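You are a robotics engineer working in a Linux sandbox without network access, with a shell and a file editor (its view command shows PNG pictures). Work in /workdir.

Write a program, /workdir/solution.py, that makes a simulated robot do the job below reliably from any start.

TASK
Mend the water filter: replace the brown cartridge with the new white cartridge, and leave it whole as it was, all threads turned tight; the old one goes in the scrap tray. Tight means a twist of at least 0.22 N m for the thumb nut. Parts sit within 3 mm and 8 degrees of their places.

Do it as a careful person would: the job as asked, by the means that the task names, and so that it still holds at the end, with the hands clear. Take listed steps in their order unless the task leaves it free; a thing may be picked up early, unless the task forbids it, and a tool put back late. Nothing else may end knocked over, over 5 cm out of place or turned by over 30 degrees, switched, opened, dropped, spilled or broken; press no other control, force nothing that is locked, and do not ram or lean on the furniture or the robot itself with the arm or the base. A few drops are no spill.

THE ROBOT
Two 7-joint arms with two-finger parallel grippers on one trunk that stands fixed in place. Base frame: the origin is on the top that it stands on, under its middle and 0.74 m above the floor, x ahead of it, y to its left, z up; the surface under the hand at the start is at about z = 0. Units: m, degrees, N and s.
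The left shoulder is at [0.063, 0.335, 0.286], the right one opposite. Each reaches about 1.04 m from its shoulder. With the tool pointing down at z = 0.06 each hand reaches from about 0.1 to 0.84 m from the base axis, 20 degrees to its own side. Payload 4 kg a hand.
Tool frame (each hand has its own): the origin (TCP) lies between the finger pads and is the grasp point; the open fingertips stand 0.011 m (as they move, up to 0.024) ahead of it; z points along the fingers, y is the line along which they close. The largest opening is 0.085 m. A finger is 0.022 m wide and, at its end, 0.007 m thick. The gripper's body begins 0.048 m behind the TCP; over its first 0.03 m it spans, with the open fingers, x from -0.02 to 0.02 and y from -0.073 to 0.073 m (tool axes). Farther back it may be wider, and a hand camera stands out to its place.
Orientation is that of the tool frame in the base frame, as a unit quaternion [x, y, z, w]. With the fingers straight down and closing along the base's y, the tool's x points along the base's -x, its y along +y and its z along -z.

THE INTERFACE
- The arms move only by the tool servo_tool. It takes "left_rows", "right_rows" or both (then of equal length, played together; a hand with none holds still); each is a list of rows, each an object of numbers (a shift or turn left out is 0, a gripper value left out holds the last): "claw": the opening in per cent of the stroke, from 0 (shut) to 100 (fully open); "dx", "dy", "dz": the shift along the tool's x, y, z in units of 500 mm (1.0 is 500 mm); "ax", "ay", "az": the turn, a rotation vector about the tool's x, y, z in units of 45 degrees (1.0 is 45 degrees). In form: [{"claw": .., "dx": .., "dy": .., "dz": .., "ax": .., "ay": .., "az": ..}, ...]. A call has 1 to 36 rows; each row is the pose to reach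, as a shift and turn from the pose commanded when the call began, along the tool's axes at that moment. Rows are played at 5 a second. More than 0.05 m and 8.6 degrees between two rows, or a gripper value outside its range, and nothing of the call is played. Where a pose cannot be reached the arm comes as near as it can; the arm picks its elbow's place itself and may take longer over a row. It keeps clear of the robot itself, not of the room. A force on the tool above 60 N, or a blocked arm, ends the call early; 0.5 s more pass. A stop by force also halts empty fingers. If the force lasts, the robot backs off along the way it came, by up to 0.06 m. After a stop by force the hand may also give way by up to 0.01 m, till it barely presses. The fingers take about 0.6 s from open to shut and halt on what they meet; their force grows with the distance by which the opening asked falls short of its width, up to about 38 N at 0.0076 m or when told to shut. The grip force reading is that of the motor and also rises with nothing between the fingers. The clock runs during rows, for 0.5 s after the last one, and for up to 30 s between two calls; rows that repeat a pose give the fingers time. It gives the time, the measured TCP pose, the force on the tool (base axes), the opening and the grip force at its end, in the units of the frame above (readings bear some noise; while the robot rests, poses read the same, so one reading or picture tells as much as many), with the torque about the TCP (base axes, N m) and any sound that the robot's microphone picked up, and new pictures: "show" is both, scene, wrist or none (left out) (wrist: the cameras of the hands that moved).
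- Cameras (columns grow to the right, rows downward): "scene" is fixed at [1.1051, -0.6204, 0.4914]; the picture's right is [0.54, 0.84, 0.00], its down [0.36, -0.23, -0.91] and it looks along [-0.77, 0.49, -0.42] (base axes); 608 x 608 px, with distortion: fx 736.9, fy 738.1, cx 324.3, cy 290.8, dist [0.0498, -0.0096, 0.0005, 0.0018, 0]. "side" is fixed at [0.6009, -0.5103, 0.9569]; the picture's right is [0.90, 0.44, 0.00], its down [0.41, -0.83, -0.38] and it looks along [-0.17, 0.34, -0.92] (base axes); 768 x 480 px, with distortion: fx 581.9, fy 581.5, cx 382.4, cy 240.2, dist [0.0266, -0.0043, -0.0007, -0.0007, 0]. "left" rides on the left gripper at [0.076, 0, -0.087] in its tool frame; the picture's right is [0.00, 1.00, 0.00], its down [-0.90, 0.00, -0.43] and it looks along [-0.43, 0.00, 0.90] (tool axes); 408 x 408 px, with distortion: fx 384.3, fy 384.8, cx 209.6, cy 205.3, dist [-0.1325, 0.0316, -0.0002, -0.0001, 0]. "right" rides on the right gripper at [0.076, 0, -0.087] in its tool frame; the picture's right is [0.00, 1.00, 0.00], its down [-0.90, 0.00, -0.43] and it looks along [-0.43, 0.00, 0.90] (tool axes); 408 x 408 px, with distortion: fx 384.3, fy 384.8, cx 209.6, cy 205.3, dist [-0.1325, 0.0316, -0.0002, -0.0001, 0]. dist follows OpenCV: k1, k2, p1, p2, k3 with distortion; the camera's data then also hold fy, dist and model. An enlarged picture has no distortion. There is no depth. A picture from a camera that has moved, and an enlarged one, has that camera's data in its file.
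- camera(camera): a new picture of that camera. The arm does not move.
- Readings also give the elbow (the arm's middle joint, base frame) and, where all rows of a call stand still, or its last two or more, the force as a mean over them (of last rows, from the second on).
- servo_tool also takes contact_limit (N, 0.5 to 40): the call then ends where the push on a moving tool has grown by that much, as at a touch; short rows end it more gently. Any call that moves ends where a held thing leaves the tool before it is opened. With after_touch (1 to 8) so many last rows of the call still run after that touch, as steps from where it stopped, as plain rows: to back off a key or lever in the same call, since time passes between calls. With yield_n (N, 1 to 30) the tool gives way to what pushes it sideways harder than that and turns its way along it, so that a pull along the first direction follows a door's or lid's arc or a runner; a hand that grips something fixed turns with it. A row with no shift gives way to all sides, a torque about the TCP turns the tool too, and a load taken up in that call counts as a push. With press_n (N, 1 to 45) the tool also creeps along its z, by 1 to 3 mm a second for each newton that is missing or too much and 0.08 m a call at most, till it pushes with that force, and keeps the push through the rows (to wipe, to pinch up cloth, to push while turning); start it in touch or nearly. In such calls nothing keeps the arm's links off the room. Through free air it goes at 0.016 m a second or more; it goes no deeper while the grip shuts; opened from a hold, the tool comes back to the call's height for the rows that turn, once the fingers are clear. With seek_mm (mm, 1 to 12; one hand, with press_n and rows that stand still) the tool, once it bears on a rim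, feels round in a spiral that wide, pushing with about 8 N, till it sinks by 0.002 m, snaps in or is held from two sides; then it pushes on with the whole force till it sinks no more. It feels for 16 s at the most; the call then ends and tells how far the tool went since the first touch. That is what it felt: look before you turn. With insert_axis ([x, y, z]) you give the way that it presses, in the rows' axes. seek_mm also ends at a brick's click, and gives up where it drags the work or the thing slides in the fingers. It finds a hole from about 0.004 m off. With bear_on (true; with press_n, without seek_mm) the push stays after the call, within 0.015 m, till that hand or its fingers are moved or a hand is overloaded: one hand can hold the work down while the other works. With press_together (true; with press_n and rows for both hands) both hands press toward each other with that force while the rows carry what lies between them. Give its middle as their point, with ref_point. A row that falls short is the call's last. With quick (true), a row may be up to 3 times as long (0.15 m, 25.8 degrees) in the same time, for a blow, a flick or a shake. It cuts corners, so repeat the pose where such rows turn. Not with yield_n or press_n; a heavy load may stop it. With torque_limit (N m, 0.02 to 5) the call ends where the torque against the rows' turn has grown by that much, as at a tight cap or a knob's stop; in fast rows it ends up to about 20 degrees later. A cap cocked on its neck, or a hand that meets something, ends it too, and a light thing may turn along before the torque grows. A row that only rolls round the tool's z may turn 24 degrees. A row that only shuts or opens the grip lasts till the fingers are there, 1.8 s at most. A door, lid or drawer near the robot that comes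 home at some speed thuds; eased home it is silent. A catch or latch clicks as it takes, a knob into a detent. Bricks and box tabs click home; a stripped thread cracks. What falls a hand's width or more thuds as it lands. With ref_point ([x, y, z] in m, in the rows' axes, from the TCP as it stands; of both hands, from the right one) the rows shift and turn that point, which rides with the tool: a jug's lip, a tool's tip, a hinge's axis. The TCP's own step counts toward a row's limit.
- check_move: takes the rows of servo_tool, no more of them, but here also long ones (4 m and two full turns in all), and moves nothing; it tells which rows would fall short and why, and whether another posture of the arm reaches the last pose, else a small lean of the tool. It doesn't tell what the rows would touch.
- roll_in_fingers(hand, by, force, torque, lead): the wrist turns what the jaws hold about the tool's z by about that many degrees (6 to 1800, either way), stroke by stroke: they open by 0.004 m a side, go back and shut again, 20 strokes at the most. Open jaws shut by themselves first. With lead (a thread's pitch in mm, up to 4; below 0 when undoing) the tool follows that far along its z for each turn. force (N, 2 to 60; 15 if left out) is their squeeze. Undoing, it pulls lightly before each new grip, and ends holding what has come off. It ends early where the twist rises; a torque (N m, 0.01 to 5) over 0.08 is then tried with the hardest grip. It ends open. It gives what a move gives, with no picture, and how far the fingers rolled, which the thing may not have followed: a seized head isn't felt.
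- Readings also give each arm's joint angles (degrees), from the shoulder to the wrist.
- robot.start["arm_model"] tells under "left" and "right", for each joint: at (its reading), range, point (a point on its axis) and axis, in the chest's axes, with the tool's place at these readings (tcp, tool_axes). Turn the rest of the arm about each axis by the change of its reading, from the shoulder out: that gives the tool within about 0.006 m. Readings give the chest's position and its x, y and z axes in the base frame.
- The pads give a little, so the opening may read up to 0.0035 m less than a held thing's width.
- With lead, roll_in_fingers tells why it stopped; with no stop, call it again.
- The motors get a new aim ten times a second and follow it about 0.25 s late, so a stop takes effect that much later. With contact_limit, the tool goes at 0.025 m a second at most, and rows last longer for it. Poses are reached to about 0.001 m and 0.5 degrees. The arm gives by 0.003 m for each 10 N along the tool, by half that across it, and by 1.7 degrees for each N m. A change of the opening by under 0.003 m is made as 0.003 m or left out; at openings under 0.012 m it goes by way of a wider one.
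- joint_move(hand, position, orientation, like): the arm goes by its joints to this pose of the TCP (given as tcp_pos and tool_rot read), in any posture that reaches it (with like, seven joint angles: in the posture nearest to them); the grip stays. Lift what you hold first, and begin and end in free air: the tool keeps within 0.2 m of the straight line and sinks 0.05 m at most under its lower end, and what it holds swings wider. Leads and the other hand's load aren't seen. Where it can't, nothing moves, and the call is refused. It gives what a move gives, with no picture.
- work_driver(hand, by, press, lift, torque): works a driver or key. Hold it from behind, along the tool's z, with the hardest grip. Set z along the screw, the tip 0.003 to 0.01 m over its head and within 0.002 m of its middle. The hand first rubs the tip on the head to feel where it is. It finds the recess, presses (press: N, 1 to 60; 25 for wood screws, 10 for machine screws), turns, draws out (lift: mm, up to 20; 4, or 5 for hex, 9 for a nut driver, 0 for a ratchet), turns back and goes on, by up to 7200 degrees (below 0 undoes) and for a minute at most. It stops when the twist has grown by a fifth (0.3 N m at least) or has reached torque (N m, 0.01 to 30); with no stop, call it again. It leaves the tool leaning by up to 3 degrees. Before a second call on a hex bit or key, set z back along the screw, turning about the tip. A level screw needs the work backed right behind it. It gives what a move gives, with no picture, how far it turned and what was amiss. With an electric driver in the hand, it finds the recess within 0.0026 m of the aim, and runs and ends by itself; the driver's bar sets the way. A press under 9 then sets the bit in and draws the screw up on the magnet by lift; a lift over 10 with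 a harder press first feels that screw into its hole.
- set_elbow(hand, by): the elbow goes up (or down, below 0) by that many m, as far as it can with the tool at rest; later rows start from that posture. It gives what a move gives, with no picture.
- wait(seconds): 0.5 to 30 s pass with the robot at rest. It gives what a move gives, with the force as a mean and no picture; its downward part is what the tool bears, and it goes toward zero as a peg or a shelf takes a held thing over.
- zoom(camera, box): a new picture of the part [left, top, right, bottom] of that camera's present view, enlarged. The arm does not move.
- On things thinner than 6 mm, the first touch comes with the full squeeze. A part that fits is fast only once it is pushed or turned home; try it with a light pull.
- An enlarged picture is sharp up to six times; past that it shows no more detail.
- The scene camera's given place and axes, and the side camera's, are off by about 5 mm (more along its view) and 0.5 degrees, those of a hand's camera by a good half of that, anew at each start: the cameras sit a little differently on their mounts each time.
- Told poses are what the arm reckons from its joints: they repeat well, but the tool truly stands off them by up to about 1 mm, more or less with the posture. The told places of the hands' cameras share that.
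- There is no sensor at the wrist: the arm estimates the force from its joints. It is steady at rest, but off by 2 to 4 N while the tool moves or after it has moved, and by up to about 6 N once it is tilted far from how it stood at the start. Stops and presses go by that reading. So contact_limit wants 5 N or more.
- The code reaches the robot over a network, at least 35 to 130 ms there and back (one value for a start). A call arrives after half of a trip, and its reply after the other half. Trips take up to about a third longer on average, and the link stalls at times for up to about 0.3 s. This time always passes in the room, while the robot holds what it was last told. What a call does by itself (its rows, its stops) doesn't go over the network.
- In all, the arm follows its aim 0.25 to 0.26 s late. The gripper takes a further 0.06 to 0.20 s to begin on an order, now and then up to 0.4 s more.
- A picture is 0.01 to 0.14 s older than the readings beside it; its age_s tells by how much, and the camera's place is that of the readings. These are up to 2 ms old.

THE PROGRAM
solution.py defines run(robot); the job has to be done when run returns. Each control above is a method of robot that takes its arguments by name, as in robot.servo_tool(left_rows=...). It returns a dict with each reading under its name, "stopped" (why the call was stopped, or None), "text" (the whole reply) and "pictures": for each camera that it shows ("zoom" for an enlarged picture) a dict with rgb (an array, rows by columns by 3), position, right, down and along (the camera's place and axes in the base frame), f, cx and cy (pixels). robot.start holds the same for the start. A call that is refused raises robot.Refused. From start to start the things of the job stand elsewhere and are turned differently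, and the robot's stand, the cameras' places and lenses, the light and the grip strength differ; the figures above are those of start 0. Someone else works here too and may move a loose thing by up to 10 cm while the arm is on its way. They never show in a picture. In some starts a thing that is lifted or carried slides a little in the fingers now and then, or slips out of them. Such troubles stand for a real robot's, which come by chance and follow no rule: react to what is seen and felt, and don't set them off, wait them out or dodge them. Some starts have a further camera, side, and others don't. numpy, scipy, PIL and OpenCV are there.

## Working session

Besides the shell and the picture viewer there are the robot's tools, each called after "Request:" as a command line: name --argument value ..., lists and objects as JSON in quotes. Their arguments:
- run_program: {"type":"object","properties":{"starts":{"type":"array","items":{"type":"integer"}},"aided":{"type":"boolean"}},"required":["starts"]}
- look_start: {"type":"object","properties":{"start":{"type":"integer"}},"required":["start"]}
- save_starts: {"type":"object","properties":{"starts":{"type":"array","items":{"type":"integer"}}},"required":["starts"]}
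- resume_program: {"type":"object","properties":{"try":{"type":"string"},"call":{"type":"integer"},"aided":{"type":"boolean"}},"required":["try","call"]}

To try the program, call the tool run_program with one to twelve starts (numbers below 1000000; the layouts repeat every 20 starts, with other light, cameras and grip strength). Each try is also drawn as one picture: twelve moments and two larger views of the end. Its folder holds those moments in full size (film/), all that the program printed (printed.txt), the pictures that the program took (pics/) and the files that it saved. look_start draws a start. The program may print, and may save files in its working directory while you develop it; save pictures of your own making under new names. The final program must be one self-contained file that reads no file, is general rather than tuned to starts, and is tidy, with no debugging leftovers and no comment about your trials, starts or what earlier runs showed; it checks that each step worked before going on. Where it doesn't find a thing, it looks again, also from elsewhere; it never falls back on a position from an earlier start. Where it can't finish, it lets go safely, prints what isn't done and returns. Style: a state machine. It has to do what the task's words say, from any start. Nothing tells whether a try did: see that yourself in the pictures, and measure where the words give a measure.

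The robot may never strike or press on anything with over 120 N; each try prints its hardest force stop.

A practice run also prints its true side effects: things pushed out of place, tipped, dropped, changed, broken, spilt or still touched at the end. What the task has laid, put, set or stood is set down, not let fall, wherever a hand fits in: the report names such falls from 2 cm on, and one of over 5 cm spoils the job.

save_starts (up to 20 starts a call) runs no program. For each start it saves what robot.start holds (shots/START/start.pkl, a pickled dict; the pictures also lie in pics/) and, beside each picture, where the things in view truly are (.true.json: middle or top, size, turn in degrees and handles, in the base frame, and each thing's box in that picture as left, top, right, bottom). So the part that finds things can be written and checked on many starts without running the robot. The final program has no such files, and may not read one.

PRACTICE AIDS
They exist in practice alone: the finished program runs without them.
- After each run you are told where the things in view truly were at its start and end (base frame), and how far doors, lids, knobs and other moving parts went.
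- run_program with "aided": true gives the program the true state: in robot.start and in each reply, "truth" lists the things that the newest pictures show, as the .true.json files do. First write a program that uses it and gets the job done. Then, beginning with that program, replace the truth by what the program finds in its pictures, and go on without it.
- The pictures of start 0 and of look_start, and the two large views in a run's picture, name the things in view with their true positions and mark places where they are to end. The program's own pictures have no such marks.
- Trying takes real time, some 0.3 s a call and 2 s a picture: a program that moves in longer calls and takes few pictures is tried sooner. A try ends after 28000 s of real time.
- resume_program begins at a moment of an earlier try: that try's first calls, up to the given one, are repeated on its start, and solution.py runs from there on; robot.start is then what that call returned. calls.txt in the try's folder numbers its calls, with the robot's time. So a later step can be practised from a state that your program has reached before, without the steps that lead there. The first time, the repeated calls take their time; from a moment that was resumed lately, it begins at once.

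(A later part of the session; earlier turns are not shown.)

```bash
cd /workdir && cat src/b_vision.py
```

```text
# ------------------------------------------------------------------ pictures

WOOD_TINTS = np.array([-0.31, -0.11])      # of the table top in white light


def disc(radius):
    return cv2.getStructuringElement(cv2.MORPH_ELLIPSE, (2 * radius + 1, 2 * radius + 1))


class Camera:
    """The hand camera at one moment. `mount` corrects its told place (shift, turn)."""

    def __init__(self, data, mount):
        self.data = data
        self.remount(mount)

    def remount(self, mount):
        told = np.array([self.data[key] for key in ("right", "down", "along")], float).T
        self.eye = np.asarray(self.data["position"]) + told @ mount[:3]
        self.axes = told @ Rotation.from_rotvec(mount[3:]).as_matrix()

    def project(self, points):
        local = (points - self.eye) @ self.axes
        flat = local[..., :2] / np.maximum(local[..., 2:], 1e-3)
        if self.data.get("dist") is not None:
            r2 = np.minimum((flat ** 2).sum(-1, keepdims=True), 1.5)
            flat = flat * (1 + self.data["dist"][0] * r2 + self.data["dist"][1] * r2 ** 2)
        return flat * [self.data["f"], self.data.get("fy") or self.data["f"]] + [self.data["cx"], self.data["cy"]]

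    def pixels_per_metre(self, point):
        return self.data["f"] / max((point - self.eye) @ self.axes[:, 2], 0.03)


class View(Camera):
    """A picture of the hand camera, with the hand (TCP, axes, opening) and load that hide a part of it."""

    def __init__(self, data, mount, hand, load=None, cast=None):
        super().__init__(data, mount)
        self.hand, self.load = hand, load
        self.smooth = cv2.GaussianBlur(np.asarray(data["rgb"], np.float32), (0, 0), 1.0)
        log = np.log(self.smooth + 25)
        self.tone = np.dstack([log.mean(2), 2 * (log[..., 2] - log[..., 0]), 2 * (log[..., 1] - log[..., 0])])
        log = np.log(self.smooth + 10)
        self.tints = log[..., [2, 1]] - log[..., :1]        # blue and green, each against red
        self.cast = self.cast_by_wood() if cast is None else cast

    def cast_by_wood(self):
        """The colour cast of a picture that shows mostly the table."""
        light = self.smooth.mean(2)
        bright = self.tints[(light >= np.percentile(light, 45))]
        low, high = np.percentile(bright[:, 0], [20, 50])
        return bright[(bright[:, 0] >= low) & (bright[:, 0] <= high)].mean(0) - WOOD_TINTS

    @cached_property
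    def colours(self):
        """For each colour name, how well each pixel fits it (0 to 1)."""
        light, (blue, green) = self.smooth.mean(2), np.moveaxis(self.tints - self.cast, 2, 0)
        red = ramp(green - 0.65 * blue, -0.05, -0.15) * ramp(green, -0.25, -0.4)
        cool = ramp(blue, -0.19, -0.06)
        sheen = ramp(light, 175, 145) * cool * ramp(blue, 0.3, 0.15)
        matches = {
            "blue": ramp(blue, 0.1, 0.35),
            "cool": cool,
            "black": np.maximum(ramp(light, 125, 85) * ramp(abs(blue + 0.1), 0.55, 0.35), sheen),
            "white": ramp(blue, -0.36, -0.22) * ramp(blue, 0.25, 0.15) * ramp(light, 55, 80),
            "pale": ramp(blue, -0.9, -0.7) * ramp(blue, 0.35, 0.2) * ramp(light, 35, 55),
            "brown": ramp(blue, -0.46, -0.66) * ramp(light, 150, 120),
            "red": red,
            "paper": ramp(blue, -0.2, -0.16) * ramp(blue, 0.2, 0.12) * ramp(light, 90, 110),
            "wood": ramp(blue, -0.13, -0.17) * ramp(blue, -1.05, -0.95) * ramp(light, 35, 50) * (1 - red),
        }
        return {name: match.astype(np.float32) for name, match in matches.items()}

    @cached_property
    def plain_wood(self):
        """Wood with no sharp edge on it."""
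        steep = np.linalg.norm(np.dstack(np.gradient(self.tone, axis=(0, 1))), axis=2) > 0.07
        return self.colours["wood"] * ~steep

    def edge_maps(self, slack):
        """For eight directions: is there an edge across that direction within the disc `slack`?"""
        down, right = np.gradient(self.tone, axis=(0, 1))
        slopes = [np.linalg.norm(np.cos(a) * right + np.sin(a) * down, axis=2) for a in np.arange(8) * np.pi / 8]
        return np.array([cv2.dilate(ramp(slopes[i] - slopes[(i + 4) % 8], 0.008, 0.04).astype(np.float32), slack)
                         for i in range(8)])

    @staticmethod
    def sample(image, pixels):
        flat = pixels.reshape(-1, 2).astype(np.float32)
        padded = np.vstack([flat, np.zeros((512 - len(flat) % 512, 2), np.float32)]).reshape(-1, 512, 2)
        values = cv2.remap(image, padded, None, cv2.INTER_LINEAR, borderMode=cv2.BORDER_REPLICATE)
        return values.reshape(padded.size // 2, -1)[:len(flat)].reshape(pixels.shape[:-1] + image.shape[2:])

    def sees(self, points):
        """Which points (n by 3) lie in the picture, and behind neither a finger nor the load."""
        pixels = self.project(points)
        rows, columns = self.smooth.shape[:2]
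        seen = (pixels > 3).all(-1) & (pixels < [columns - 4, rows - 4]).all(-1)
        tcp, axes, gap = self.hand
        eye, local = (self.eye - tcp) @ axes, (points - tcp) @ axes
        for x in (0.013, 0.0, -0.013):
            share = np.clip((x - eye[0]) / np.minimum(local[:, 0] - eye[0], -1e-6), 0, 1)
            at = eye + share[:, None] * (local - eye)
            seen &= ~((abs(at[:, 1]) > gap / 2 - 0.0015) & (abs(at[:, 0]) < 0.0135)
                      & (at[:, 2] < fingertip(gap) + 0.002))
        if self.load:
            part, pose = self.load
            for height in np.linspace(0, part.height, 12):
                to_disc = pose.foot + height * pose.axis - self.eye
                ray = unit(points - self.eye)
                with np.errstate(divide="ignore", invalid="ignore"):
                    at = ray * ((to_disc @ pose.axis) / (ray @ pose.axis))[:, None]
                    seen &= ~(np.linalg.norm(at - to_disc, axis=1) < part.radius + 0.003)
        return seen

    def edges(self, shape, pose, spacing=0.0015):
        """The marks of a shape's outline that are in sight, their pixels and their normals."""
        marks = outline(shape, pose, self.eye, spacing)
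        points, tangents = surface_points(marks, pose)
        seen = self.sees(points)
        pixels = self.project(points[seen])
        along = unit(self.project(points[seen] + 1e-4 * tangents[seen]) - pixels)
        return marks[seen], pixels, along[:, ::-1] * [-1, 1]

    def share_in_sight(self, shape, pose):
        seen = self.sees(surface_points(outline(shape, pose, self.eye, 0.003), pose)[0])
        return seen.sum() / max(len(seen), 1)

    def contrast(self, pixels, normals):
        return np.linalg.norm(self.sample(self.tone, pixels + normals) - self.sample(self.tone, pixels - normals),
                              axis=-1)

    def best_shift(self, pixels, normals, reach):
        """The shift of an outline, up to `reach` pixels, that lays most of it on edges."""
        steps = np.linspace(-reach, reach, 2 * int(min(reach / 1.5, 22) + 1) + 1)
        shifts = np.stack(np.meshgrid(steps, steps), -1).reshape(-1, 2)
        some = slice(None, None, max(1, len(pixels) // 120))
        width = max(1.0, 0.75 * (steps[1] - steps[0]))
        score = np.minimum(self.contrast(pixels[some] + shifts[:, None], width * normals[some]), 0.3).sum(1)
        return shifts[score.argmax()]

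    def nearest_edges(self, pixels, normals, reach):
        """For each pixel the best edge along its normal, and how distinct that is (0 to 1).

        The edge is chosen by contrast, but placed by plain brightness, which favours neither side.
        """
        steps = np.arange(-np.ceil(reach) - 2, np.ceil(reach) + 2.1, 0.5)
        line, across = pixels[:, None] + steps[:, None] * normals[:, None], normals[:, None]
        contrast = self.contrast(line, across)
        slope = np.linalg.norm(self.sample(self.smooth, line + across) - self.sample(self.smooth, line - across), axis=-1)
        inner, row = steps[1:-1], np.arange(len(pixels))
        peaks = (contrast[:, 1:-1] >= contrast[:, :-2]) & (contrast[:, 1:-1] > contrast[:, 2:])
        chosen = (peaks * np.sqrt(contrast[:, 1:-1]) * np.exp(-0.5 * (inner / reach) ** 2)).argmax(1)
        best = (slope[:, 1:-1] * (abs(inner - inner[chosen, None]) <= 1.5)).argmax(1)
        before, top, after = (slope[row, best + i] for i in range(3))
        offset = inner[best] + np.clip(0.25 * (before - after) / np.minimum(before - 2 * top + after, -1e-6), -0.25, 0.25)
        return pixels + offset[:, None] * normals, peaks[row, chosen] * ramp(contrast[row, chosen + 1], 0.025, 0.1)

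    def colour_match(self, shape, pose):
        """How well the worst fitting surface of a shape has its colour here (0 to 1)."""
        matches = [self.sample(self.colours[colour], self.project(points[seen])).mean()
                   for colour, points in patches(shape, pose, self.eye)
                   for seen in [self.sees(points)] if seen.sum() > 2]
        return float(min(matches, default=1.0))


class Fit(NamedTuple):
    pose: Pose
    values: np.ndarray
    edges: float                # the share of the outline in sight that lies on edges
    colour: float
    in_sight: float             # the share of the outline that is in sight

    @property
    def score(self):
        return self.edges * (0.4 + 0.6 * self.colour) * ramp(self.in_sight, 0.1, 0.7)

    @property
    def good(self):
        return self.edges > 0.5 and self.colour > 0.35


def fit_outline(views, shape, pose_of, spreads, search=0.0):
    """Fit a shape to the edges in the views.

    `pose_of` turns a vector of small changes into the shape's pose; `spreads` tells how large each
    change may well be, and `search` how far (m) from the unchanged pose the shape may lie.
    """
    spreads = np.asarray(spreads, float)
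    values = np.zeros(len(spreads))
    for step, reach in enumerate((0.002, 0.0015, 0.001, 0.0007, 0.0005, 0.0005)):
        pose, matches = pose_of(values), []
        for view in views:
            scale = view.pixels_per_metre(pose.foot + pose.axis * shape[0].high)
            marks, pixels, normals = view.edges(shape, pose, max(0.0012, 2.5 / scale))
            if len(marks) < 16:
                return Fit(pose, values, 0.0, 0.0, 0.0)
            if step == 0 and search:
                pixels = pixels + view.best_shift(pixels, normals, search * scale)
            targets, weights = view.nearest_edges(pixels, normals, max(reach * scale, 1.5))
            bevels = np.array([drum.bevel for drum in shape])[marks[:, :1].astype(int)]
            matches.append((view, marks, targets, normals / np.maximum(bevels * scale, 0.9), weights))

        def misses(trial):
            moved = pose_of(trial)
            return np.concatenate([((view.project(surface_points(marks, moved)[0]) - targets) * across).sum(1)
                                   for view, marks, targets, across, _ in matches])

        distinct = np.concatenate([match[-1] for match in matches])
        now = misses(values)
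        slopes = np.stack([(misses(values + 0.01 * change) - now) / 0.01 for change in np.diag(spreads)], 1)
        change = np.zeros(len(spreads))
        for round_ in range(5):
            weights = distinct if step == round_ == 0 else distinct / (1 + 2 * (now + slopes @ change) ** 2)
            change = np.linalg.solve(slopes.T @ (weights[:, None] * slopes) + 2 * np.eye(len(spreads)),
                                     -slopes.T @ (weights * now) - 2 * values / spreads)
        values = values + change * spreads
    share = float((distinct * (abs(misses(values)) < 1)).mean())
    pose = pose_of(values)
    return Fit(pose, values, share, max(view.colour_match(shape, pose) for view in views),
               max(view.share_in_sight(shape, pose) for view in views))


def fit_resting(view, shape, pose, search, height_spread=0.003):
    """Fit a shape that stands or lies near `pose`: it may be shifted, and turned about the vertical."""
    pivot = pose.axis * max(drum.high for drum in shape) / 2

    def pose_of(values):
        swing = turn(UP, values[3])
        return Pose(pose.foot + values[:3] + pivot - swing @ pivot, swing @ pose.axis)

    return fit_outline([view], shape, pose_of, [0.02, 0.02, height_spread, 15], search)


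def fit_level(view, part, pose):
    """Fit a part that rests near `pose`, on the table or on anything flat that lies on it."""
    free = fit_resting(view, part.shape, pose, 0.008, 0.01)
    found = underside(part, free.pose)
    level = min((0.0, TRAY_FLOOR, BOARD_TOP, BASE_TOP), key=lambda level: abs(level - found))
    if abs(level - found) > 0.003:
        return free
    sight = free.pose.foot - view.eye
    return fit_resting(view, part.shape, Pose(free.pose.foot + sight * (level - found) / sight[2], free.pose.axis),
                       0.0, 0.0005)


def fit_leaning(view, part, pose, lean):
    """Fit a part that is propped up on something, beginning from `pose` leant by the turn `lean` (degrees)."""
    tilts = np.array(cross_axes(pose.axis)) if abs(pose.axis[2]) > 0.7 else np.array([unit(np.cross(pose.axis, UP)), UP])

    def axis_of(degrees):
        return turn(degrees @ tilts, 1) @ pose.axis

    centre = middle(part, pose)
    rise = depth_below_middle(part, axis_of(lean)) - depth_below_middle(part, pose.axis)
    centre = centre + (centre - view.eye) * rise / (centre - view.eye)[2]

    def pose_of(values):
        axis = axis_of(lean + values[3:])
        return Pose(centre + values[:3] - axis * part.height / 2, axis)

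    return fit_outline([view], part.shape, pose_of, [0.02, 0.02, 0.01, 10, 10], 0.008)


def fit_loose(view, part, pose):
    """Fit a part that rests near `pose`; it is taken to lean only if that fits clearly better."""
    level = fit_level(view, part, pose)
    if level.edges > 0.88:
        return level
    leans = [(0, 0), (20, 0), (-20, 0)] + [(0, 20), (0, -20)] * bool(abs(pose.axis[2]) > 0.7)
    fits = [fit_leaning(view, part, pose, np.array(lean)) for lean in leans]
    fits = [fit for fit in fits if fit.edges > max(level.edges + 0.1, 0.7) and -0.005 < underside(part, fit.pose) < 0.03]
    return max(fits, key=lambda fit: fit.score, default=level)


def fit_held(view, part, expected):
    """Fit the part in the fingers, where it may have slid or swung. The pose is in the tool's axes."""
    tcp, axes, gap = view.hand
    pivot = (fingertip(gap) - 0.008) * UP

    def in_tool(values):
        swing = turn([0, 1, 0], values[3]) @ turn([1, 0, 0], values[4])
        return Pose(pivot + swing @ (expected.foot - pivot) + values[:3], swing @ expected.axis)

    fits = []
    for slide, swing in itertools.product((0, 0.007, 0.014), (0, -12, 12, -25, 25)):
        start = np.array([*(-slide * axes[2] * [1, 0, 1]), swing, 0])
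        fit = fit_outline([view], part.shape, lambda values: from_tool(in_tool(start + values), tcp, axes),
                          [0.005, 0.0007, 0.005, 8, 0.7], 0.005)
        fits.append(fit._replace(pose=in_tool(start + fit.values)))
        if fit.edges > 0.85:
            break
    return max(fits, key=lambda fit: fit.edges)


def fit_mount(views, shape, site):
    """Fit an upright shape's place together with the error of the camera's mount."""
    def pose_of(values):
        for view in views:
            view.remount(values[3:])
        return Pose(site + values[:3], UP)

    return fit_outline(views, shape, pose_of, [0.01, 0.01, 0.0005] + [0.003] * 3 + [0.006] * 3, 0.01)


def resting_axes(part, may_lie):
    """The ways in which a part can rest on a level surface."""
    if not may_lie:
        return [UP]
    around = 180 if part.reversible else 360
    lying = [heading(a) for a in np.arange(0, around, 10 if part.height > 0.05 else 20)]
    return [UP] + ([] if part.reversible else [-UP]) + lying


def detect(view, part, places, may_lie=True):
    """Search the places (points on a surface) for a part; the fits come best first."""
    places = places[view.sees(places + UP * min(part.height / 2, part.radius))]
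    if not len(places):
        return []
    scale = view.pixels_per_metre(places.mean(0) + UP * part.height / 2)
    slack = disc(max(1, round(0.003 * scale)))
    maps = view.edge_maps(slack)
    colours = {name: cv2.dilate(image, slack) for name, image in view.colours.items()}
    last = np.array(maps.shape[:0:-1]) - 1
    cells = np.unique(np.floor(places[:, :2] / 0.06), axis=0, return_inverse=True)[1].ravel()
    guesses = []
    for cell, axis in itertools.product(range(cells.max() + 1), resting_axes(part, may_lie)):
        spots = places[cells == cell]
        pose = resting(part, spots.mean(0), axis)
        shifts = (spots - spots.mean(0))[:, None]
        colour = np.ones(len(spots))
        for name, points in patches(part.shape, pose, view.eye):
            colour = np.minimum(colour, view.sample(colours[name], view.project(points + shifts)).mean(1))
        likely = colour > 0.3
        if not likely.any():
            continue
        marks, _, normals = view.edges(part.shape, pose, max(0.003, part.radius / 8))
        if len(marks) < 16:
            continue
        pixels = np.clip(view.project(surface_points(marks, pose)[0] + shifts[likely]).round(), 0, last).astype(int)
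        direction = np.round(np.arctan2(normals[:, 1], normals[:, 0]) / (np.pi / 8)).astype(int) % 8
        scores = maps[direction, pixels[..., 1], pixels[..., 0]].mean(1) * (0.5 + 0.5 * colour[likely])
        guesses.append((scores.max(), resting(part, spots[likely][scores.argmax()], axis)))
    guesses.sort(key=lambda guess: -guess[0])
    tried = []
    for _, pose in guesses:
        alike = [p for p in tried if np.linalg.norm(middle(part, p) - middle(part, pose)) < 0.02
                 and angle_between(p.axis, pose.axis) < 25]
        if not alike and len(tried) < 10:
            tried.append(pose)
    return sorted((fit_resting(view, part.shape, pose, 0.004, 0.002) for pose in tried), key=lambda fit: -fit.score)
```

```bash
cd /workdir && cat src/c_arm.py src/d_table.py
```

```text
# ------------------------------------------------------------------ the arm

SHOULDER = np.array([0.06, -0.33, 0.286])
WRIST_BEHIND_TCP = 0.31
REACH = (0.25, 0.718)           # of the wrist, from the shoulder
STROKE = 0.085
IDLE_PLACE = np.array([0.45, 0.3, 0.42])    # for the left hand
EASY_PLACE = np.array([0.62, -0.22, 0.34])  # for the right hand to change its posture


class Setback(Exception):
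    """A step did not go as meant."""


def hand_axes(yaw, tilt=0.0):
    """The tool pointing down with its camera toward `yaw`; `tilt` leans the fingers that way."""
    return turn(UP, yaw) @ turn([0, 1, 0], -tilt) @ np.diag([1.0, -1.0, -1.0])


def outward(point):
    return bearing(point - SHOULDER)


def wrist_from_shoulder(tcp, axes):
    return tcp - WRIST_BEHIND_TCP * axes[:, 2] - SHOULDER


def within_reach(tcp, axes):
    return REACH[0] < np.linalg.norm(wrist_from_shoulder(tcp, axes)) < REACH[1]


def drawn_into_reach(tcp, axes):
    """The nearest place at the same height that is not too far away for the arm."""
    wrist = wrist_from_shoulder(tcp, axes)
    spare = np.sqrt(max(REACH[1] ** 2 - wrist[2] ** 2, 0)) - np.linalg.norm(wrist[:2])
    return tcp + min(spare, 0) * unit(on_table(wrist))


def wrapped(degrees):
    return (degrees + 180) % 360 - 180


def row(shift=(0, 0, 0), spin=(0, 0, 0), gap=None):
    """A row of servo_tool from a shift (m) and turn (degrees) in the tool's axes, and an opening (m)."""
    values = dict(zip(("dx", "dy", "dz", "ax", "ay", "az"), [*np.divide(shift, 0.5), *np.divide(spin, 45)]))
    if gap is not None:
        values["claw"] = np.clip(100 * gap / STROKE, 0, 100)
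    return {key: float(value) for key, value in values.items()}


class Arm:
    """One arm. `tcp` and `axes` are the pose that it was last told to take."""

    def __init__(self, robot, side):
        self.robot, self.side, self.reply = robot, side, robot.start
        self.tcp, self.axes = self.measured()

    def read(self, name):
        return np.array(self.reply[f"{self.side}_{name}"])

    def measured(self):
        return self.read("tcp_pos"), Rotation.from_quat(self.read("tool_rot")).as_matrix()

    @property
    def gap(self):
        return float(self.read("grip_width"))

    @property
    def wound_up(self):
        """Whether a joint that turns about its link is near its end, or the shoulder is bent over backward."""
        joints = self.read("joint angles")
        stretched = np.linalg.norm(wrist_from_shoulder(self.tcp, self.axes)[:2]) > 0.35
        return abs(joints[::2]).max() > 168 or (stretched and joints[1] < 0)

    def follow(self, reply):
        """Take the pose from the reply to a call that went its own way. Returns why it stopped, if it did."""
        self.reply = reply
        self.tcp, self.axes = self.measured()
        return reply["stopped"]

    def play(self, rows, **options):
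        """Play rows and follow the pose. Returns why they were not played to the end, if they were not."""
        reply = self.reply = self.robot.servo_tool(**{f"{self.side}_rows": rows}, **options)
        if reply["stopped"] or "press_n" in options:
            return self.follow(reply)
        last = np.array(list(rows[-1].values()))
        self.tcp = self.tcp + self.axes @ last[:3] * 0.5
        self.axes = self.axes @ Rotation.from_rotvec(last[3:6] * 45, degrees=True).as_matrix()
        at, facing = self.measured()
        if np.linalg.norm(at - self.tcp) > 0.008 or angle_of(facing.T @ self.axes) > 5:
            self.follow(reply)
            return "the arm fell short of its aim" if "out of reach" in reply["text"] else None
        return None

    def rows_through(self, poses, gap=None):
        return [row(self.axes.T @ (tcp - self.tcp), Rotation.from_matrix(self.axes.T @ axes).as_rotvec(degrees=True),
                    gap) for tcp, axes in poses]

    def rows_to(self, tcp, axes, step, gap=None):
        spin = Rotation.from_matrix(self.axes.T @ axes).as_rotvec(degrees=True)
        count = int(np.clip(np.ceil(max(np.linalg.norm(tcp - self.tcp) / step, np.linalg.norm(spin) / 7)), 1, 34))
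        return [row(self.axes.T @ (tcp - self.tcp) * i / count, spin * i / count, gap) for i in range(1, count + 1)]

    def can_follow(self, poses):
        return "every row is in reach" in self.robot.check_move(**{f"{self.side}_rows": self.rows_through(poses)})["text"]

    def move(self, tcp, axes=None, step=0.035, gap=None, rest=False):
        """Go straight to a pose through free air; with `rest`, come fully to rest there."""
        rows = self.rows_to(tcp, self.axes if axes is None else axes, step, gap)
        stopped = self.play(rows + rows[-1:] * (2 if rest else 0))
        if stopped:
            raise Setback(stopped)

    def align(self, tcp, axes):
        """Go to a pose, and correct what the readings then lack of it."""
        self.move(tcp, axes, step=0.015, rest=True)
        for _ in range(2):
            at, facing = self.measured()
            if np.linalg.norm(at - tcp) < 0.00035 and angle_of(facing.T @ axes) < 0.3:
                break
            self.tcp, self.axes = at, facing
            self.move(tcp, axes, rest=True)

    def feel(self, tcp, step=0.002, limit=6):
        """Go slowly toward a point and stop at a touch. Tells whether there was one."""
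        stopped = self.play(self.rows_to(tcp, self.axes, step), contact_limit=limit)
        if stopped and "as much as was asked" not in stopped:
            raise Setback(stopped)
        return bool(stopped)

    def set_gap(self, gap):
        self.play([row(gap=gap)])

    def roll(self, degrees, rate=20, gap=None, **options):
        """Turn about the tool's z, counter-clockwise from above; first set the opening, if one is given."""
        count = int(np.ceil(abs(degrees) / rate))
        rows = [row(spin=(0, 0, -degrees * i / count), gap=gap) for i in range(gap is None, count + 1)]
        return self.play(rows, **options)

    def screw(self, degrees, torque):
        """Turn what is between the fingers clockwise along its thread. Tells whether the twist rose to `torque`."""
        stopped = self.follow(self.robot.roll_in_fingers(hand=self.side, by=degrees, force=38, torque=torque,
                                                         lead=1000 * PITCH))
        note("screw", degrees, [line for line in self.reply["text"].splitlines() if "roll" in line])
        if stopped and "torque asked for" not in stopped:
            raise Setback(stopped)
        return bool(stopped)

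    def swing_joints(self, tcp, axes, like):
        if self.follow(self.robot.joint_move(hand=self.side, position=tcp.tolist(), like=[float(q) for q in like],
                                             orientation=Rotation.from_matrix(axes).as_quat().tolist())):
            raise Setback(self.reply["stopped"])

    def unwind(self):
        """Rise over everything, and go by the joints into an easy posture, if there is a way to it."""
        over = drawn_into_reach(on_table(self.tcp) + max(self.tcp[2], EASY_PLACE[2]) * UP, self.axes)
        self.play(self.rows_to(over, self.axes, 0.035))
        yaw = outward(EASY_PLACE)
        note("unwind", self.read("joint angles"))
        with contextlib.suppress(self.robot.Refused):
            self.swing_joints(EASY_PLACE, hand_axes(yaw), [yaw, 25, 0, 70, 0, 85, 0])
        note("unwound", self.read("joint angles"))

    def roll_wrist(self, degrees):
        """Turn the last joint alone (counter-clockwise from above, with the tool pointing down)."""
        like = self.read("joint angles") + [0, 0, 0, 0, 0, 0, degrees]
        self.swing_joints(self.tcp, turn(UP, degrees) @ self.axes, like)


class Eye:
    """The camera on an arm's hand. Its place is reckoned from the arm's readings, so that both share one frame."""

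    def __init__(self, arm):
        self.arm, self.mount, self.cast = arm, np.zeros(6), None
        self.lens = arm.robot.start["pictures"][arm.side]
        told, (tcp, axes) = Camera(self.lens, self.mount), arm.measured()
        self.offset, self.attitude = axes.T @ (told.eye - tcp), axes.T @ told.axes

    def viewpoint(self, point, distance, axes):
        """Where the TCP is when the camera looks at a point from that distance."""
        return point - axes @ (self.offset + distance * self.attitude[:, 2])

    def look(self, point=None, radius=None, load=None):
        """A picture; enlarged to `radius` (m) round `point` if given. `load` is (part, pose in the tool)."""
        tcp, axes = self.arm.measured()
        place = dict(zip(("right", "down", "along"), (axes @ self.attitude).T), position=tcp + axes @ self.offset)
        camera, size = Camera({**self.lens, **place}, self.mount), self.lens["rgb"].shape[0]
        half = size / 2 if point is None else max(radius * camera.pixels_per_metre(point), size / 10)
        if half < 0.45 * size:
            centre = np.clip(camera.project(point), half, size - half)
            box = [int(value) for value in (*(centre - half), *(centre + half))]
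            data = self.arm.robot.zoom(camera=self.arm.side, box=box)["pictures"]["zoom"]
        else:
            data = self.arm.robot.camera(camera=self.arm.side)["pictures"][self.arm.side]
        load = load and (load[0], from_tool(load[1], tcp, axes))
        return View({**data, **place}, self.mount, (tcp, axes, self.arm.gap), load, self.cast)


# ------------------------------------------------------------------ the table, and ways to take and put things

SLANTS = (0, 20, 30, 60, -30, 90, -90, 150, -120)


class Table:
    """Maps of the table top: where bare wood, the red tray, paper and free air at the spout's height were seen."""
    CELL = 0.004

    def __init__(self):
        xs, ys = np.arange(0.04, 1.04, self.CELL), np.arange(-0.56, 0.24, self.CELL)
        self.grid = np.stack(np.meshgrid(xs, ys, 0.0, indexing="ij"), -1)[:, :, 0]
        self.maps = {name: np.zeros(self.grid.shape[:2], bool) for name in ("wood", "tray", "paper", "air")}

    def note(self, view, replace=False):
        """Add what a picture shows; with `replace`, in place of what was known there."""
        points = self.grid.reshape(-1, 3)
        for name, image, levels, margin in (("wood", view.plain_wood, [0], 0), ("paper", view.colours["paper"], [0], 0),
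                                            ("tray", view.colours["red"], [TRAY_FLOOR, TRAY_RIM], 0),
                                            ("air", view.plain_wood, [SPOUT_TOP - 0.005], 0.01)):
            known = self.maps[name]
            seen = np.all([view.sees(points + z * UP) for z in levels], 0).reshape(known.shape)
            shown = np.all([view.sample(image, view.project(self.grid + z * UP)) > 0.5 for z in levels], 0)
            shown = self.depth_in(shown & seen) > margin
            known[seen] = shown[seen] if replace else shown[seen] | known[seen]

    def depth_in(self, region):
        """For each cell, how far inside a region it lies."""
        framed = np.pad(region, 1).astype(np.uint8)
        return cv2.distanceTransform(framed, cv2.DIST_L2, 5)[1:-1, 1:-1] * self.CELL

    def grown(self, region, by):
        return cv2.distanceTransform((~region).astype(np.uint8), cv2.DIST_L2, 5) * self.CELL <= by

    def at(self, values, points):
        cells = np.round((points[..., :2] - self.grid[0, 0, :2]) / self.CELL).astype(int)
        cells = np.clip(cells, 0, np.array(values.shape) - 1)
        return values[cells[..., 0], cells[..., 1]]

    def distance_to(self, start, end=None):
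        """For each cell, its distance from a point, or from a line between two, seen from above."""
        offset = self.grid - on_table(start)
        line = np.zeros(3) if end is None else on_table(end - start)
        share = np.clip(offset @ line / max(line @ line, 1e-9), 0, 1)
        return np.linalg.norm(offset - share[..., None] * line, axis=-1)

    def largest(self, region):
        count, labels = cv2.connectedComponents(region.astype(np.uint8))
        return region if count < 2 else labels == 1 + np.bincount(labels[region] - 1).argmax()

    def extent(self):
        """The table top, with what stands in the midst of it."""
        wood = self.grown(self.largest(self.depth_in(self.maps["wood"]) > 0.012), 0.012)
        return wood | self.grown(self.maps["tray"], 0.02) | ~self.grown(~self.grown(wood, 0.1), 0.1)

    def in_tray(self, part, pose):
        tray = ~self.grown(~self.grown(self.largest(self.maps["tray"]), 0.05), 0.05)
        return bool(self.at(tray, middle(part, pose))) and underside(part, pose) < TRAY_RIM / 2

    def best_spots(self, merits):
        """(cost, place) for the best places on a map of merits, spread over all that has merit."""
        spacing, spots = max(0.012, self.CELL * np.sqrt(np.isfinite(merits).sum()) / 6), []
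        while len(spots) < 12 and np.isfinite(merits).any():
            cell = np.unravel_index(merits.argmax(), merits.shape)
            spots.append((-merits[cell], self.grid[cell]))
            merits = np.where(self.distance_to(self.grid[cell]) < spacing, -np.inf, merits)
        return spots

    def heights(self, site, things):
        """How high things stand: the leaflet, the tray, the filter and the loose parts (part, pose)."""
        beyond = ~self.extent()
        paper = self.grown(self.depth_in(self.maps["paper"] & beyond) > 0.008, 0.06)
        heights = np.where(paper, np.minimum(1.6 * self.depth_in(beyond), LEAFLET_TOP), 0.0)
        blocks = [(self.grown(self.maps["tray"], 0.006), TRAY_RIM)]
        if site is not None:
            blocks += [(self.distance_to(site) < BASE_RADIUS + 0.02, BASE_TOP / 2),
                       (self.distance_to(site) < BASE_RADIUS + 0.003, BASE_TOP),
                       (self.distance_to(site) < HOUSING.radius + 0.008, ROD_TOP + NUT.height)]
            blocks += [(self.distance_to(site, site + SPOUT_REACH * way) < 0.008, SPOUT_TOP)
                       for way in map(heading, range(0, 360, 6)) if not self.at(self.maps["air"], site + 0.082 * way)]
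        for part, pose in things:
            blocks.append((self.distance_to(pose.foot, pose.foot + part.height * pose.axis) < part.radius + 0.008,
                           middle(part, pose)[2] + depth_below_middle(part, pose.axis)))
        for region, top in blocks:
            heights[region] = np.maximum(heights[region], top)
        return heights


def hand_points(gap):
    """Points that fill the fingers, their links, the wrist and the cameras, in the tool's axes."""
    boxes = [((-0.011, 0.011), sorted((side * gap / 2, side * (gap / 2 + 0.008))), (-0.015, fingertip(0)))
             for side in (-1, 1)]
    boxes += [((-0.02, 0.02), (-gap / 2 - 0.03, gap / 2 + 0.03), (-0.08, -0.025)),
              ((-0.045, 0.045), (-0.045, 0.045), (-0.35, -0.08)),
              ((0.045, 0.1), (-0.03, 0.03), (-0.18, -0.075))]
    return np.array([point for box in boxes for point in itertools.product(
        *(np.linspace(low, high, int((high - low) / 0.022) + 2) for low, high in box))])


def open_gap(part):
    return min(2 * part.radius + 0.018, STROKE)


def stand_off(axes):
    """The way from a grasp back to where the hand stops and looks."""
    return 0.02 * UP - 0.05 * axes[:, 2]


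def grasp_tcp(part, pose, axes):
    """Where the TCP goes to take a part across its axis, with the fingertips clear of what it stands on."""
    sin, _, cos = axes.T @ pose.axis * [1, 1, -1]
    beyond = min(part.radius - 0.008, 0.012)
    inset = min(0.016, (part.height - part.neck) / 2)
    corner = beyond * abs(cos) + 0.011 * abs(sin) + 0.002
    if cos > 0.2:
        height = max(part.height - inset, part.neck + corner)
    elif cos < -0.2:
        height = min(part.neck + inset, part.height - corner)
    else:
        height = (part.neck + part.height) / 2
    return pose.foot + height * pose.axis + (beyond - fingertip(2 * part.radius)) * axes[:, 2]


class Option(NamedTuple):
    cost: float
    tcp: np.ndarray
    axes: np.ndarray


def awkwardness(tcp, axes):
    """What it costs to turn and lean the hand away from its easiest attitude."""
    return (0.002 * abs(wrapped(bearing(axes[:, 0]) - outward(tcp))) + 0.003 * angle_between(axes[:, 2], -UP)
            + 0.5 * abs(axes[2, 1]))


def grasp_options(part, pose):
    """Ways to take a resting part, each with the cost of the regrasps that it leaves to do."""
    ends = [pose] + [Pose(pose.foot + part.height * pose.axis, -pose.axis)] * part.reversible
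    fingers = hand_points(open_gap(part) - 0.006)
    for end, slant, spin in itertools.product(ends, SLANTS, range(0, 360, 10)):
        closing = turn(end.axis, spin) @ unit(np.cross(end.axis, heading(outward(end.foot)))
                                              if abs(end.axis[2]) > 0.7 else np.cross(end.axis, UP))
        axes = np.column_stack([np.cross(end.axis, closing), closing, -end.axis]) @ turn([0, 1, 0], slant)
        if axes[2, 2] > -0.49 or axes[2, 0] < -0.51 or abs(axes[2, 1]) > 0.43:
            continue
        tcp = grasp_tcp(part, end, axes)
        lack = (underside(part, end) + 0.0019 - (tcp + fingers @ axes.T)[:, 2].min()) / -axes[2, 2]
        if lack < min(part.radius - 0.012, 0.008):
            regrasps = 0 if slant == 0 else 1 if abs(slant) <= 60 else 2
            yield Option(regrasps + awkwardness(tcp, axes), tcp - max(lack, 0) * axes[:, 2], axes)


def slant_of(held):
    """The angle, about the closing line, between a held part's axis and the hand's."""
    return np.degrees(np.arctan2(held.axis[0], -held.axis[2]))


def squared(axes, held, axis):
    """The hand's attitude nearest to `axes` that points a held part along `axis`."""
    now = axes @ held.axis
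    return turn(unit(np.cross(now, axis)), angle_between(now, axis)) @ axes


def placing_options(part, held, spots, may_lie):
    """Ways to set a held part down: upright, all but upright, or lying. `spots` are (cost, place)."""
    ways = [(0, 0), (1, -8)] + [(3, -90), (3, 90)] * may_lie
    for (spot_cost, spot), (way_cost, lean), yaw in itertools.product(spots, ways, range(-120, 121, 30)):
        tilt = wrapped(slant_of(held) + lean)
        if -42 < tilt < 72:
            axis = -hand_axes(outward(spot) + yaw, lean)[:, 2]
            axes = squared(hand_axes(outward(spot) + yaw, tilt), held, axis)
            tcp = resting(part, spot, axis).foot - axes @ held.foot
            yield Option(spot_cost + way_cost + awkwardness(tcp, axes), tcp, axes)
```

```bash
cd /workdir && sed -n 1,330p src/e_job.py
```

```text
# ------------------------------------------------------------------ the job

AS_FOUND = [OLD, COLLAR, HOUSING, NUT]
MENDED = [NEW, COLLAR, HOUSING, NUT]
THREAD = 0.0075                 # how far the nut rises before it is free
NUT_STROKE = 120                # degrees; a whole number of the nut's flats
STIFF = 0.35                    # N m; a nut that should run freely is not forced beyond this
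TIGHT = 0.38                    # N m; well over the twist asked for, and too little to turn the base
MOST_STEPS, MOST_SETBACKS = 120, 20

# Where the hand camera looks, from how far and with what tilt of the tool. The first three cover the table.
SURVEY = (((0.72, -0.17), 0.55, 50), ((0.27, -0.13), 0.42, 0), ((0.42, -0.18), 0.5, 0), ((0.45, -0.18), 0.55, 55),
          ((0.72, -0.17), 0.42, 15), ((0.55, -0.3), 0.45, 5), ((0.85, -0.1), 0.5, 55))


class State(Enum):
    MAKE_ROOM = auto()
    SURVEY = auto()
    CALIBRATE = auto()
    CHOOSE = auto()
    UNSCREW = auto()
    TAKE_OFF = auto()
    FIND = auto()
    FETCH = auto()
    PARK = auto()
    DISCARD = auto()
    FIT = auto()
    START_NUT = auto()
    SCREW_DOWN = auto()
    TIGHTEN = auto()
    INSPECT = auto()
    RECOVER = auto()
    GIVE_UP = auto()
    END = auto()


def note(*words):
    pass


class Job:
    """What is known of the work, and one method for each state; each returns the next state."""

    def __init__(self, robot):
        self.robot = robot
        self.arm = Arm(robot, "right")
        self.eye = Eye(self.arm)
        self.table = Table()
        self.site = None                # where the filter's axis meets the table
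        self.stack = list(AS_FOUND)     # the parts on the rod, from the bottom up
        self.loose = {NEW: None}        # the pose of each part off the rod, or None if it has to be looked for
        self.held = None                # the part in the hand and its pose in the tool's axes
        self.lost_at = None             # where the hand was when a part went missing
        self.nut_rise = 0.0             # how far the nut stands over its seat
        self.surveyed = self.calibrated = self.discarded = self.tight = False

    # -------------------------------------------------------------- moving about

    def obstacles(self, but=None):
        return self.table.heights(self.site, [(p, pose) for p, pose in self.loose.items() if pose and p != but])

    def hang(self, axes):
        """How far the hand and its load reach under the TCP."""
        lowest = (hand_points(self.arm.gap) @ axes.T)[:, 2].min()
        if self.held:
            lowest = min(lowest, underside(self.held[0], from_tool(self.held[1], np.zeros(3), axes)))
        return -lowest

    def route(self, tcp, axes):
        """Up, across over everything on the way, and down to a pose."""
        start, attitude = self.arm.tcp, self.arm.axes
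        near = self.table.distance_to(start, tcp) < (0.05 if angle_of(attitude.T @ axes) < 30 else 0.12)
        level = self.obstacles()[near].max(initial=0) + max(self.hang(attitude), self.hang(axes)) + 0.015
        over = [(drawn_into_reach(on_table(point) + max(point[2], level) * UP, facing), facing)
                for point, facing in ((start, attitude), (tcp, axes))]
        return over + [(tcp, axes)]

    def travel(self, tcp, axes, gap=None, may_unwind=True):
        if np.linalg.norm(tcp - self.arm.tcp) > 0.02 or angle_of(axes.T @ self.arm.axes) > 15:
            for point, facing in self.route(tcp, axes)[:-1]:
                if min(np.linalg.norm(point - self.arm.tcp), np.linalg.norm(point - tcp)) > 0.002:
                    self.arm.move(point, facing, gap=gap)
        self.arm.move(tcp, axes, gap=gap, rest=True)
        if may_unwind and not self.held and self.arm.wound_up:
            self.arm.unwind()
            self.travel(tcp, axes, gap, may_unwind=False)

    def rated(self, options, part, heights):
        """The options that are within reach, with the cost of what the hand might meet there."""
        hand = hand_points(open_gap(part))
        for cost, tcp, axes in options:
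            if within_reach(tcp, axes) and within_reach(tcp + stand_off(axes), axes):
                points = tcp + hand @ axes.T
                overlap = np.maximum(self.table.at(heights, points) - points[:, 2], 0)
                yield Option(cost + 30 * overlap.max() + 2 * overlap.sum(), tcp, axes)

    def best(self, options):
        """The cheapest option that the arm can get to."""
        for option in sorted(options, key=lambda option: option.cost)[:25]:
            _, tcp, axes = option
            if self.arm.can_follow(self.route(tcp + stand_off(axes), axes) + [(tcp, axes)]):
                note("option", round(option.cost, 2), tcp.round(3), "yaw", round(bearing(axes[:, 0])), "z", axes[:, 2].round(2))
                return option
        raise Setback("no way to reach there")

    def placings(self, spots, may_lie):
        """Rated ways to set the held part down; laying it down also costs what taking it up again will."""
        (part, held), heights = self.held, self.obstacles()
        for cost, tcp, axes in self.rated(placing_options(part, held, spots, may_lie), part, heights):
            pose = from_tool(held, tcp, axes)
            if pose.axis[2] < 0.6:
                cost += min((grasp.cost for grasp in self.rated(grasp_options(part, pose), part, heights)), default=9)
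            yield Option(cost, tcp, axes)

    # -------------------------------------------------------------- looking

    def look(self, point=None, radius=None):
        return self.eye.look(point, radius, self.held)

    def views_from(self, viewpoints):
        """Pictures of the table from one viewpoint after the other, entered in the map."""
        for place, distance, tilt in viewpoints:
            axes = hand_axes(outward(on_table(place)), tilt)
            tcp = drawn_into_reach(self.eye.viewpoint(on_table(place), distance, axes), axes)
            self.travel(tcp, axes, None if self.held else STROKE)
            view = self.look()
            self.table.note(view)
            yield view

    def map_table(self):
        """Map the table afresh."""
        views = list(self.views_from(SURVEY[:3]))
        self.table = Table()
        for view in views:
            self.table.note(view)
        return views

    def places(self, part, centre=None, radius=1.0):
        """Where a part may rest: on the table, away from the other parts, or on the filter's base."""
        region = self.table.extent()
        if centre is not None:
            region = (region | (self.table.distance_to(centre) < 0.02)) & (self.table.distance_to(centre) < radius)
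        for other, pose in self.loose.items():
            if pose and other != part:
                region &= self.table.distance_to(middle(other, pose)) > other.radius + 0.005
        levels = np.full(region.shape, 0.003)
        if part in self.loose and self.site is not None:
            region &= self.table.distance_to(self.site) > 0.015
            levels[self.table.distance_to(self.site) < BASE_RADIUS] = BASE_TOP
        return self.table.grid[region] + levels[region][:, None] * UP

    def search(self, part, views):
        """Find a part, or the filter, in the wide pictures as they are taken; enlargements confirm it."""
        doubtful = []
        for view in views:
            for guess in detect(view, part, self.places(part), part in self.loose)[:3]:
                if guess.score > 0.4:
                    centre = middle(part, guess.pose)
                    fit = self.nearby(self.look(centre, part.height / 2 + 0.04), part, centre, 0.03)
                    note("search", part.name, centre.round(3), f"{guess.edges:.2f} {guess.colour:.2f}", fit and f"{fit.edges:.2f}")
                    if fit and fit.edges > (0.8 if part in self.loose else 0.55):
                        return fit.pose
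                    doubtful += [fit] if fit else []
        if not doubtful:
            raise Setback(f"the {part.name} is not to be seen")
        return max(doubtful, key=lambda fit: fit.score).pose

    def nearby(self, view, part, centre, radius):
        """The best fit of a part within `radius` of a place, if it is a good one."""
        fits = detect(view, part, self.places(part, centre, radius), part in self.loose)[:3]
        if part in self.loose:
            fits = [fit_loose(view, part, fit.pose) for fit in fits]
        return max((fit for fit in fits if fit.good), key=lambda fit: fit.score, default=None)

    def sight_filter(self):
        """Look for the filter from where the hand is, and update its site. Tells whether it has stayed put."""
        body = assembly(self.stack, self.nut_rise)
        fit = fit_resting(self.look(self.site + 0.09 * UP, 0.07), body.shape, Pose(self.site, UP), 0.006, 0.0004)
        note("filter", len(self.stack), (fit.pose.foot * 1000).round(1), f"{fit.edges:.2f} {fit.colour:.2f}")
        if not fit.good:
            fit = self.nearby(self.look(), body, self.site, 0.13)
        if not fit:
            self.surveyed = False
            raise Setback("the filter is not where it was")
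        stayed, self.site = np.linalg.norm(on_table(fit.pose.foot) - self.site) < 0.008, on_table(fit.pose.foot)
        if not stayed:
            self.table.note(self.look(), replace=True)
        return stayed

    def over_filter(self, hand_pose, gap=None):
        """Bring the hand to `hand_pose()`, which depends on the filter's site, wherever the filter now stands."""
        for _ in range(3):
            self.travel(*hand_pose(), gap)
            if self.sight_filter():
                return
        raise Setback("the filter keeps moving")

    def above_rod(self, height, yaw=0):
        return self.site + height * UP, hand_axes(outward(self.site) + yaw)

    def seen_on_rod(self, part):
        """Whether a part is seen in its place on top of the stack."""
        self.travel(*self.above_rod(0.2), STROKE)
        seat = self.site + (part.seat + self.nut_rise * (part == NUT)) * UP
        shape = tuple(drum._replace(edges=drum.edges.replace("b", "")) for drum in part.shape if drum.face)
        fit = fit_outline([self.look(self.site + 0.11 * UP, 0.05)], shape, lambda shift: Pose(seat + shift, UP),
                          [0.002] * 3, 0.004)
        note("on rod", part.name, (fit.values * 1000).round(1), f"{fit.edges:.2f} {fit.colour:.2f}")
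        return fit.good and np.linalg.norm(fit.values[:2]) < 0.006 and abs(fit.values[2]) < 0.003

    # -------------------------------------------------------------- holding

    def gripping(self, part):
        return -0.005 < self.arm.gap - 2 * part.radius < 0.003

    def take(self, part, pose, tcp, axes):
        """Lower the open hand to a grasp, and shut it on the part."""
        self.arm.align(tcp + 0.6 * stand_off(axes), axes)
        if not self.arm.feel(tcp, step=0.004, limit=7):
            self.arm.align(tcp, axes)
        elif np.linalg.norm(self.arm.tcp - tcp) > 0.007:
            raise Setback(f"the hand met something on its way to the {part.name}")
        self.arm.set_gap(0)
        if not self.gripping(part):
            raise Setback(f"the fingers missed the {part.name}")
        foot, axis = to_tool(pose, *self.arm.measured())
        if part.reversible and axis[2] > 0.1:
            foot, axis = foot + part.height * axis, -axis
        self.held = (part, Pose(foot * [1, 0, 1], unit(axis * [1, 0, 1])))

    def check_hold(self):
        """See how the part now sits in the fingers. Tells whether that could be made out."""
        part, pose = self.held
        if not self.gripping(part):
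            raise Setback(f"the {part.name} has left the fingers")
        centre = middle(part, from_tool(pose, self.arm.tcp, self.arm.axes))
        fit = fit_held(self.eye.look(centre, max(0.032, 0.62 * part.height)), part, pose)
        note("hold", part.name, (fit.pose.foot * 1000).round(1), f"slant {slant_of(fit.pose):.1f} was", (pose.foot * 1000).round(1), f"{slant_of(pose):.1f}", f"{fit.edges:.2f}")
        if fit.edges > 0.7:
            self.held = (part, fit.pose)
        return fit.edges > 0.7

    def held_squarely(self):
        """Whether the grasp will do to thread the part over the rod."""
        part, pose = self.held
        top = pose.foot + part.height * pose.axis
        return abs(slant_of(pose)) < (4 if part == NUT else 12) and abs(top[0]) < (0.003 if part == NUT else 0.008)

    def let_go(self, part):
        self.held = None
        self.arm.set_gap(open_gap(part))
        self.arm.move(self.arm.tcp + stand_off(self.arm.axes), step=0.012, rest=True)

    def put_down(self, merits, level, may_lie):
        """Set the held part down on a good place of the map that `merits()` gives, after a fresh look at it."""
        for _ in range(5):
            if not np.isfinite(merits()).any():
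                self.map_table()
            part, held = self.held
            spots = [(cost, place + level * UP) for cost, place in self.table.best_spots(merits())]
            _, tcp, axes = self.best(self.placings(spots, may_lie))
            planned = from_tool(held, tcp, axes)
            self.travel(drawn_into_reach(tcp + stand_off(axes), axes), axes)
            self.table.note(self.look(), replace=True)
            if np.isfinite(self.table.at(merits(slack=0.005), middle(part, planned))):
                break
        else:
            raise Setback(f"no free place for the {part.name}")
        self.check_hold()
        axes = squared(axes, self.held[1], planned.axis)
        tcp = planned.foot - axes @ self.held[1].foot
        self.arm.move(tcp + 0.016 * UP, axes, step=0.015)
        if not self.arm.feel(tcp - 0.012 * UP):
            raise Setback(f"nothing bore the {part.name}")
        note("touch", ((self.arm.tcp - tcp) * 1000).round(1))
        if self.arm.tcp[2] > tcp[2] + 0.013:
            raise Setback(f"something is in the way of the {part.name}")
        self.loose[part] = resting(part, on_table(middle(part, planned)) + level * UP,
                                   UP if planned.axis[2] > 0.6 else planned.axis)
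        self.let_go(part)

    def table_merits(self, slack=0.0):
        """Rate bare wood near the filter, with room for the hand all round, where the hand can point straight down."""
        bare = self.table.grown(self.table.depth_in(self.table.maps["wood"]) > 0.006, 0.01)
        room = self.table.depth_in(bare & (self.obstacles() == 0))
        inland = np.minimum(self.table.depth_in(self.table.extent()), 0.12)
        merit = 12 * np.minimum(room, 0.075) + 4 * inland - 1.5 * self.table.distance_to(self.site)
        handy = abs(self.table.distance_to(SHOULDER) - 0.47) < 0.18 + slack
        return np.where(handy & (room > 0.04 - 2 * slack), merit, -np.inf)

    def tray_merits(self, slack=0.0):
        room = self.table.depth_in(self.table.maps["tray"])
        return np.where(room > 0.033 - slack, 20 * room, -np.inf)

    # -------------------------------------------------------------- the rod and the nut

    def threading(self, height, back=0.0):
        """The hand's pose that holds the part upright with its foot at that height, over the rod or short of it."""
        axes = squared(hand_axes(outward(self.site)), self.held[1], UP)
        return self.site + height * UP - back * heading(outward(self.site)) - axes @ self.held[1].foot, axes

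    def sight_rod(self):
        """With the held part just short of the rod, see exactly where the rod's end is."""
        self.over_filter(lambda: self.threading(ROD_TOP + 0.016, back=self.held[0].radius + 0.014))
        tip = fit_outline([self.look(self.site + ROD_TOP * UP, 0.02)], ROD_TIP,
                          lambda shift: Pose(self.site + shift, UP), [0.002, 0.002, 0.0002], 0.002)
        note("tip", (tip.values * 1000).round(1), f"{tip.edges:.2f}")
        if tip.good:
            self.site = on_table(tip.pose.foot)

    def foot_height(self):
        return from_tool(self.held[1], self.arm.tcp, self.arm.axes).foot[2]

    def lower_through(self, *stages):
        """Lower the held part's foot to one (height, step) after the other. Tells whether it met something."""
        return any(self.arm.feel(self.arm.tcp - (self.foot_height() - height) * UP, step)
                   for height, step in stages if self.foot_height() > height + 0.001)

    def seat_on_rod(self):
        """Lower the held part from over the rod to its seat; where it catches, feel round for the way on."""
        part = self.held[0]
        entry = ROD_TOP - part.shape[0].low * (part == HOUSING)
        seat = part.seat + THREAD * (part == NUT)
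        self.arm.align(*self.threading(ROD_TOP + 0.005))
        if part == HOUSING and not self.lower_through((entry + 0.005, 0.004)):
            self.arm.align(*self.threading(entry + 0.005))
        for _ in range(4):
            self.lower_through((max(entry - 0.016, seat + 0.006), 0.0015), (seat + 0.006, 0.004), (seat - 0.008, 0.0015))
            self.check_hold()
            note("seat", part.name, ((from_tool(self.held[1], *self.arm.measured()).foot - self.site - seat * UP) * 1000).round(1), self.arm.read("contact_force"))
```

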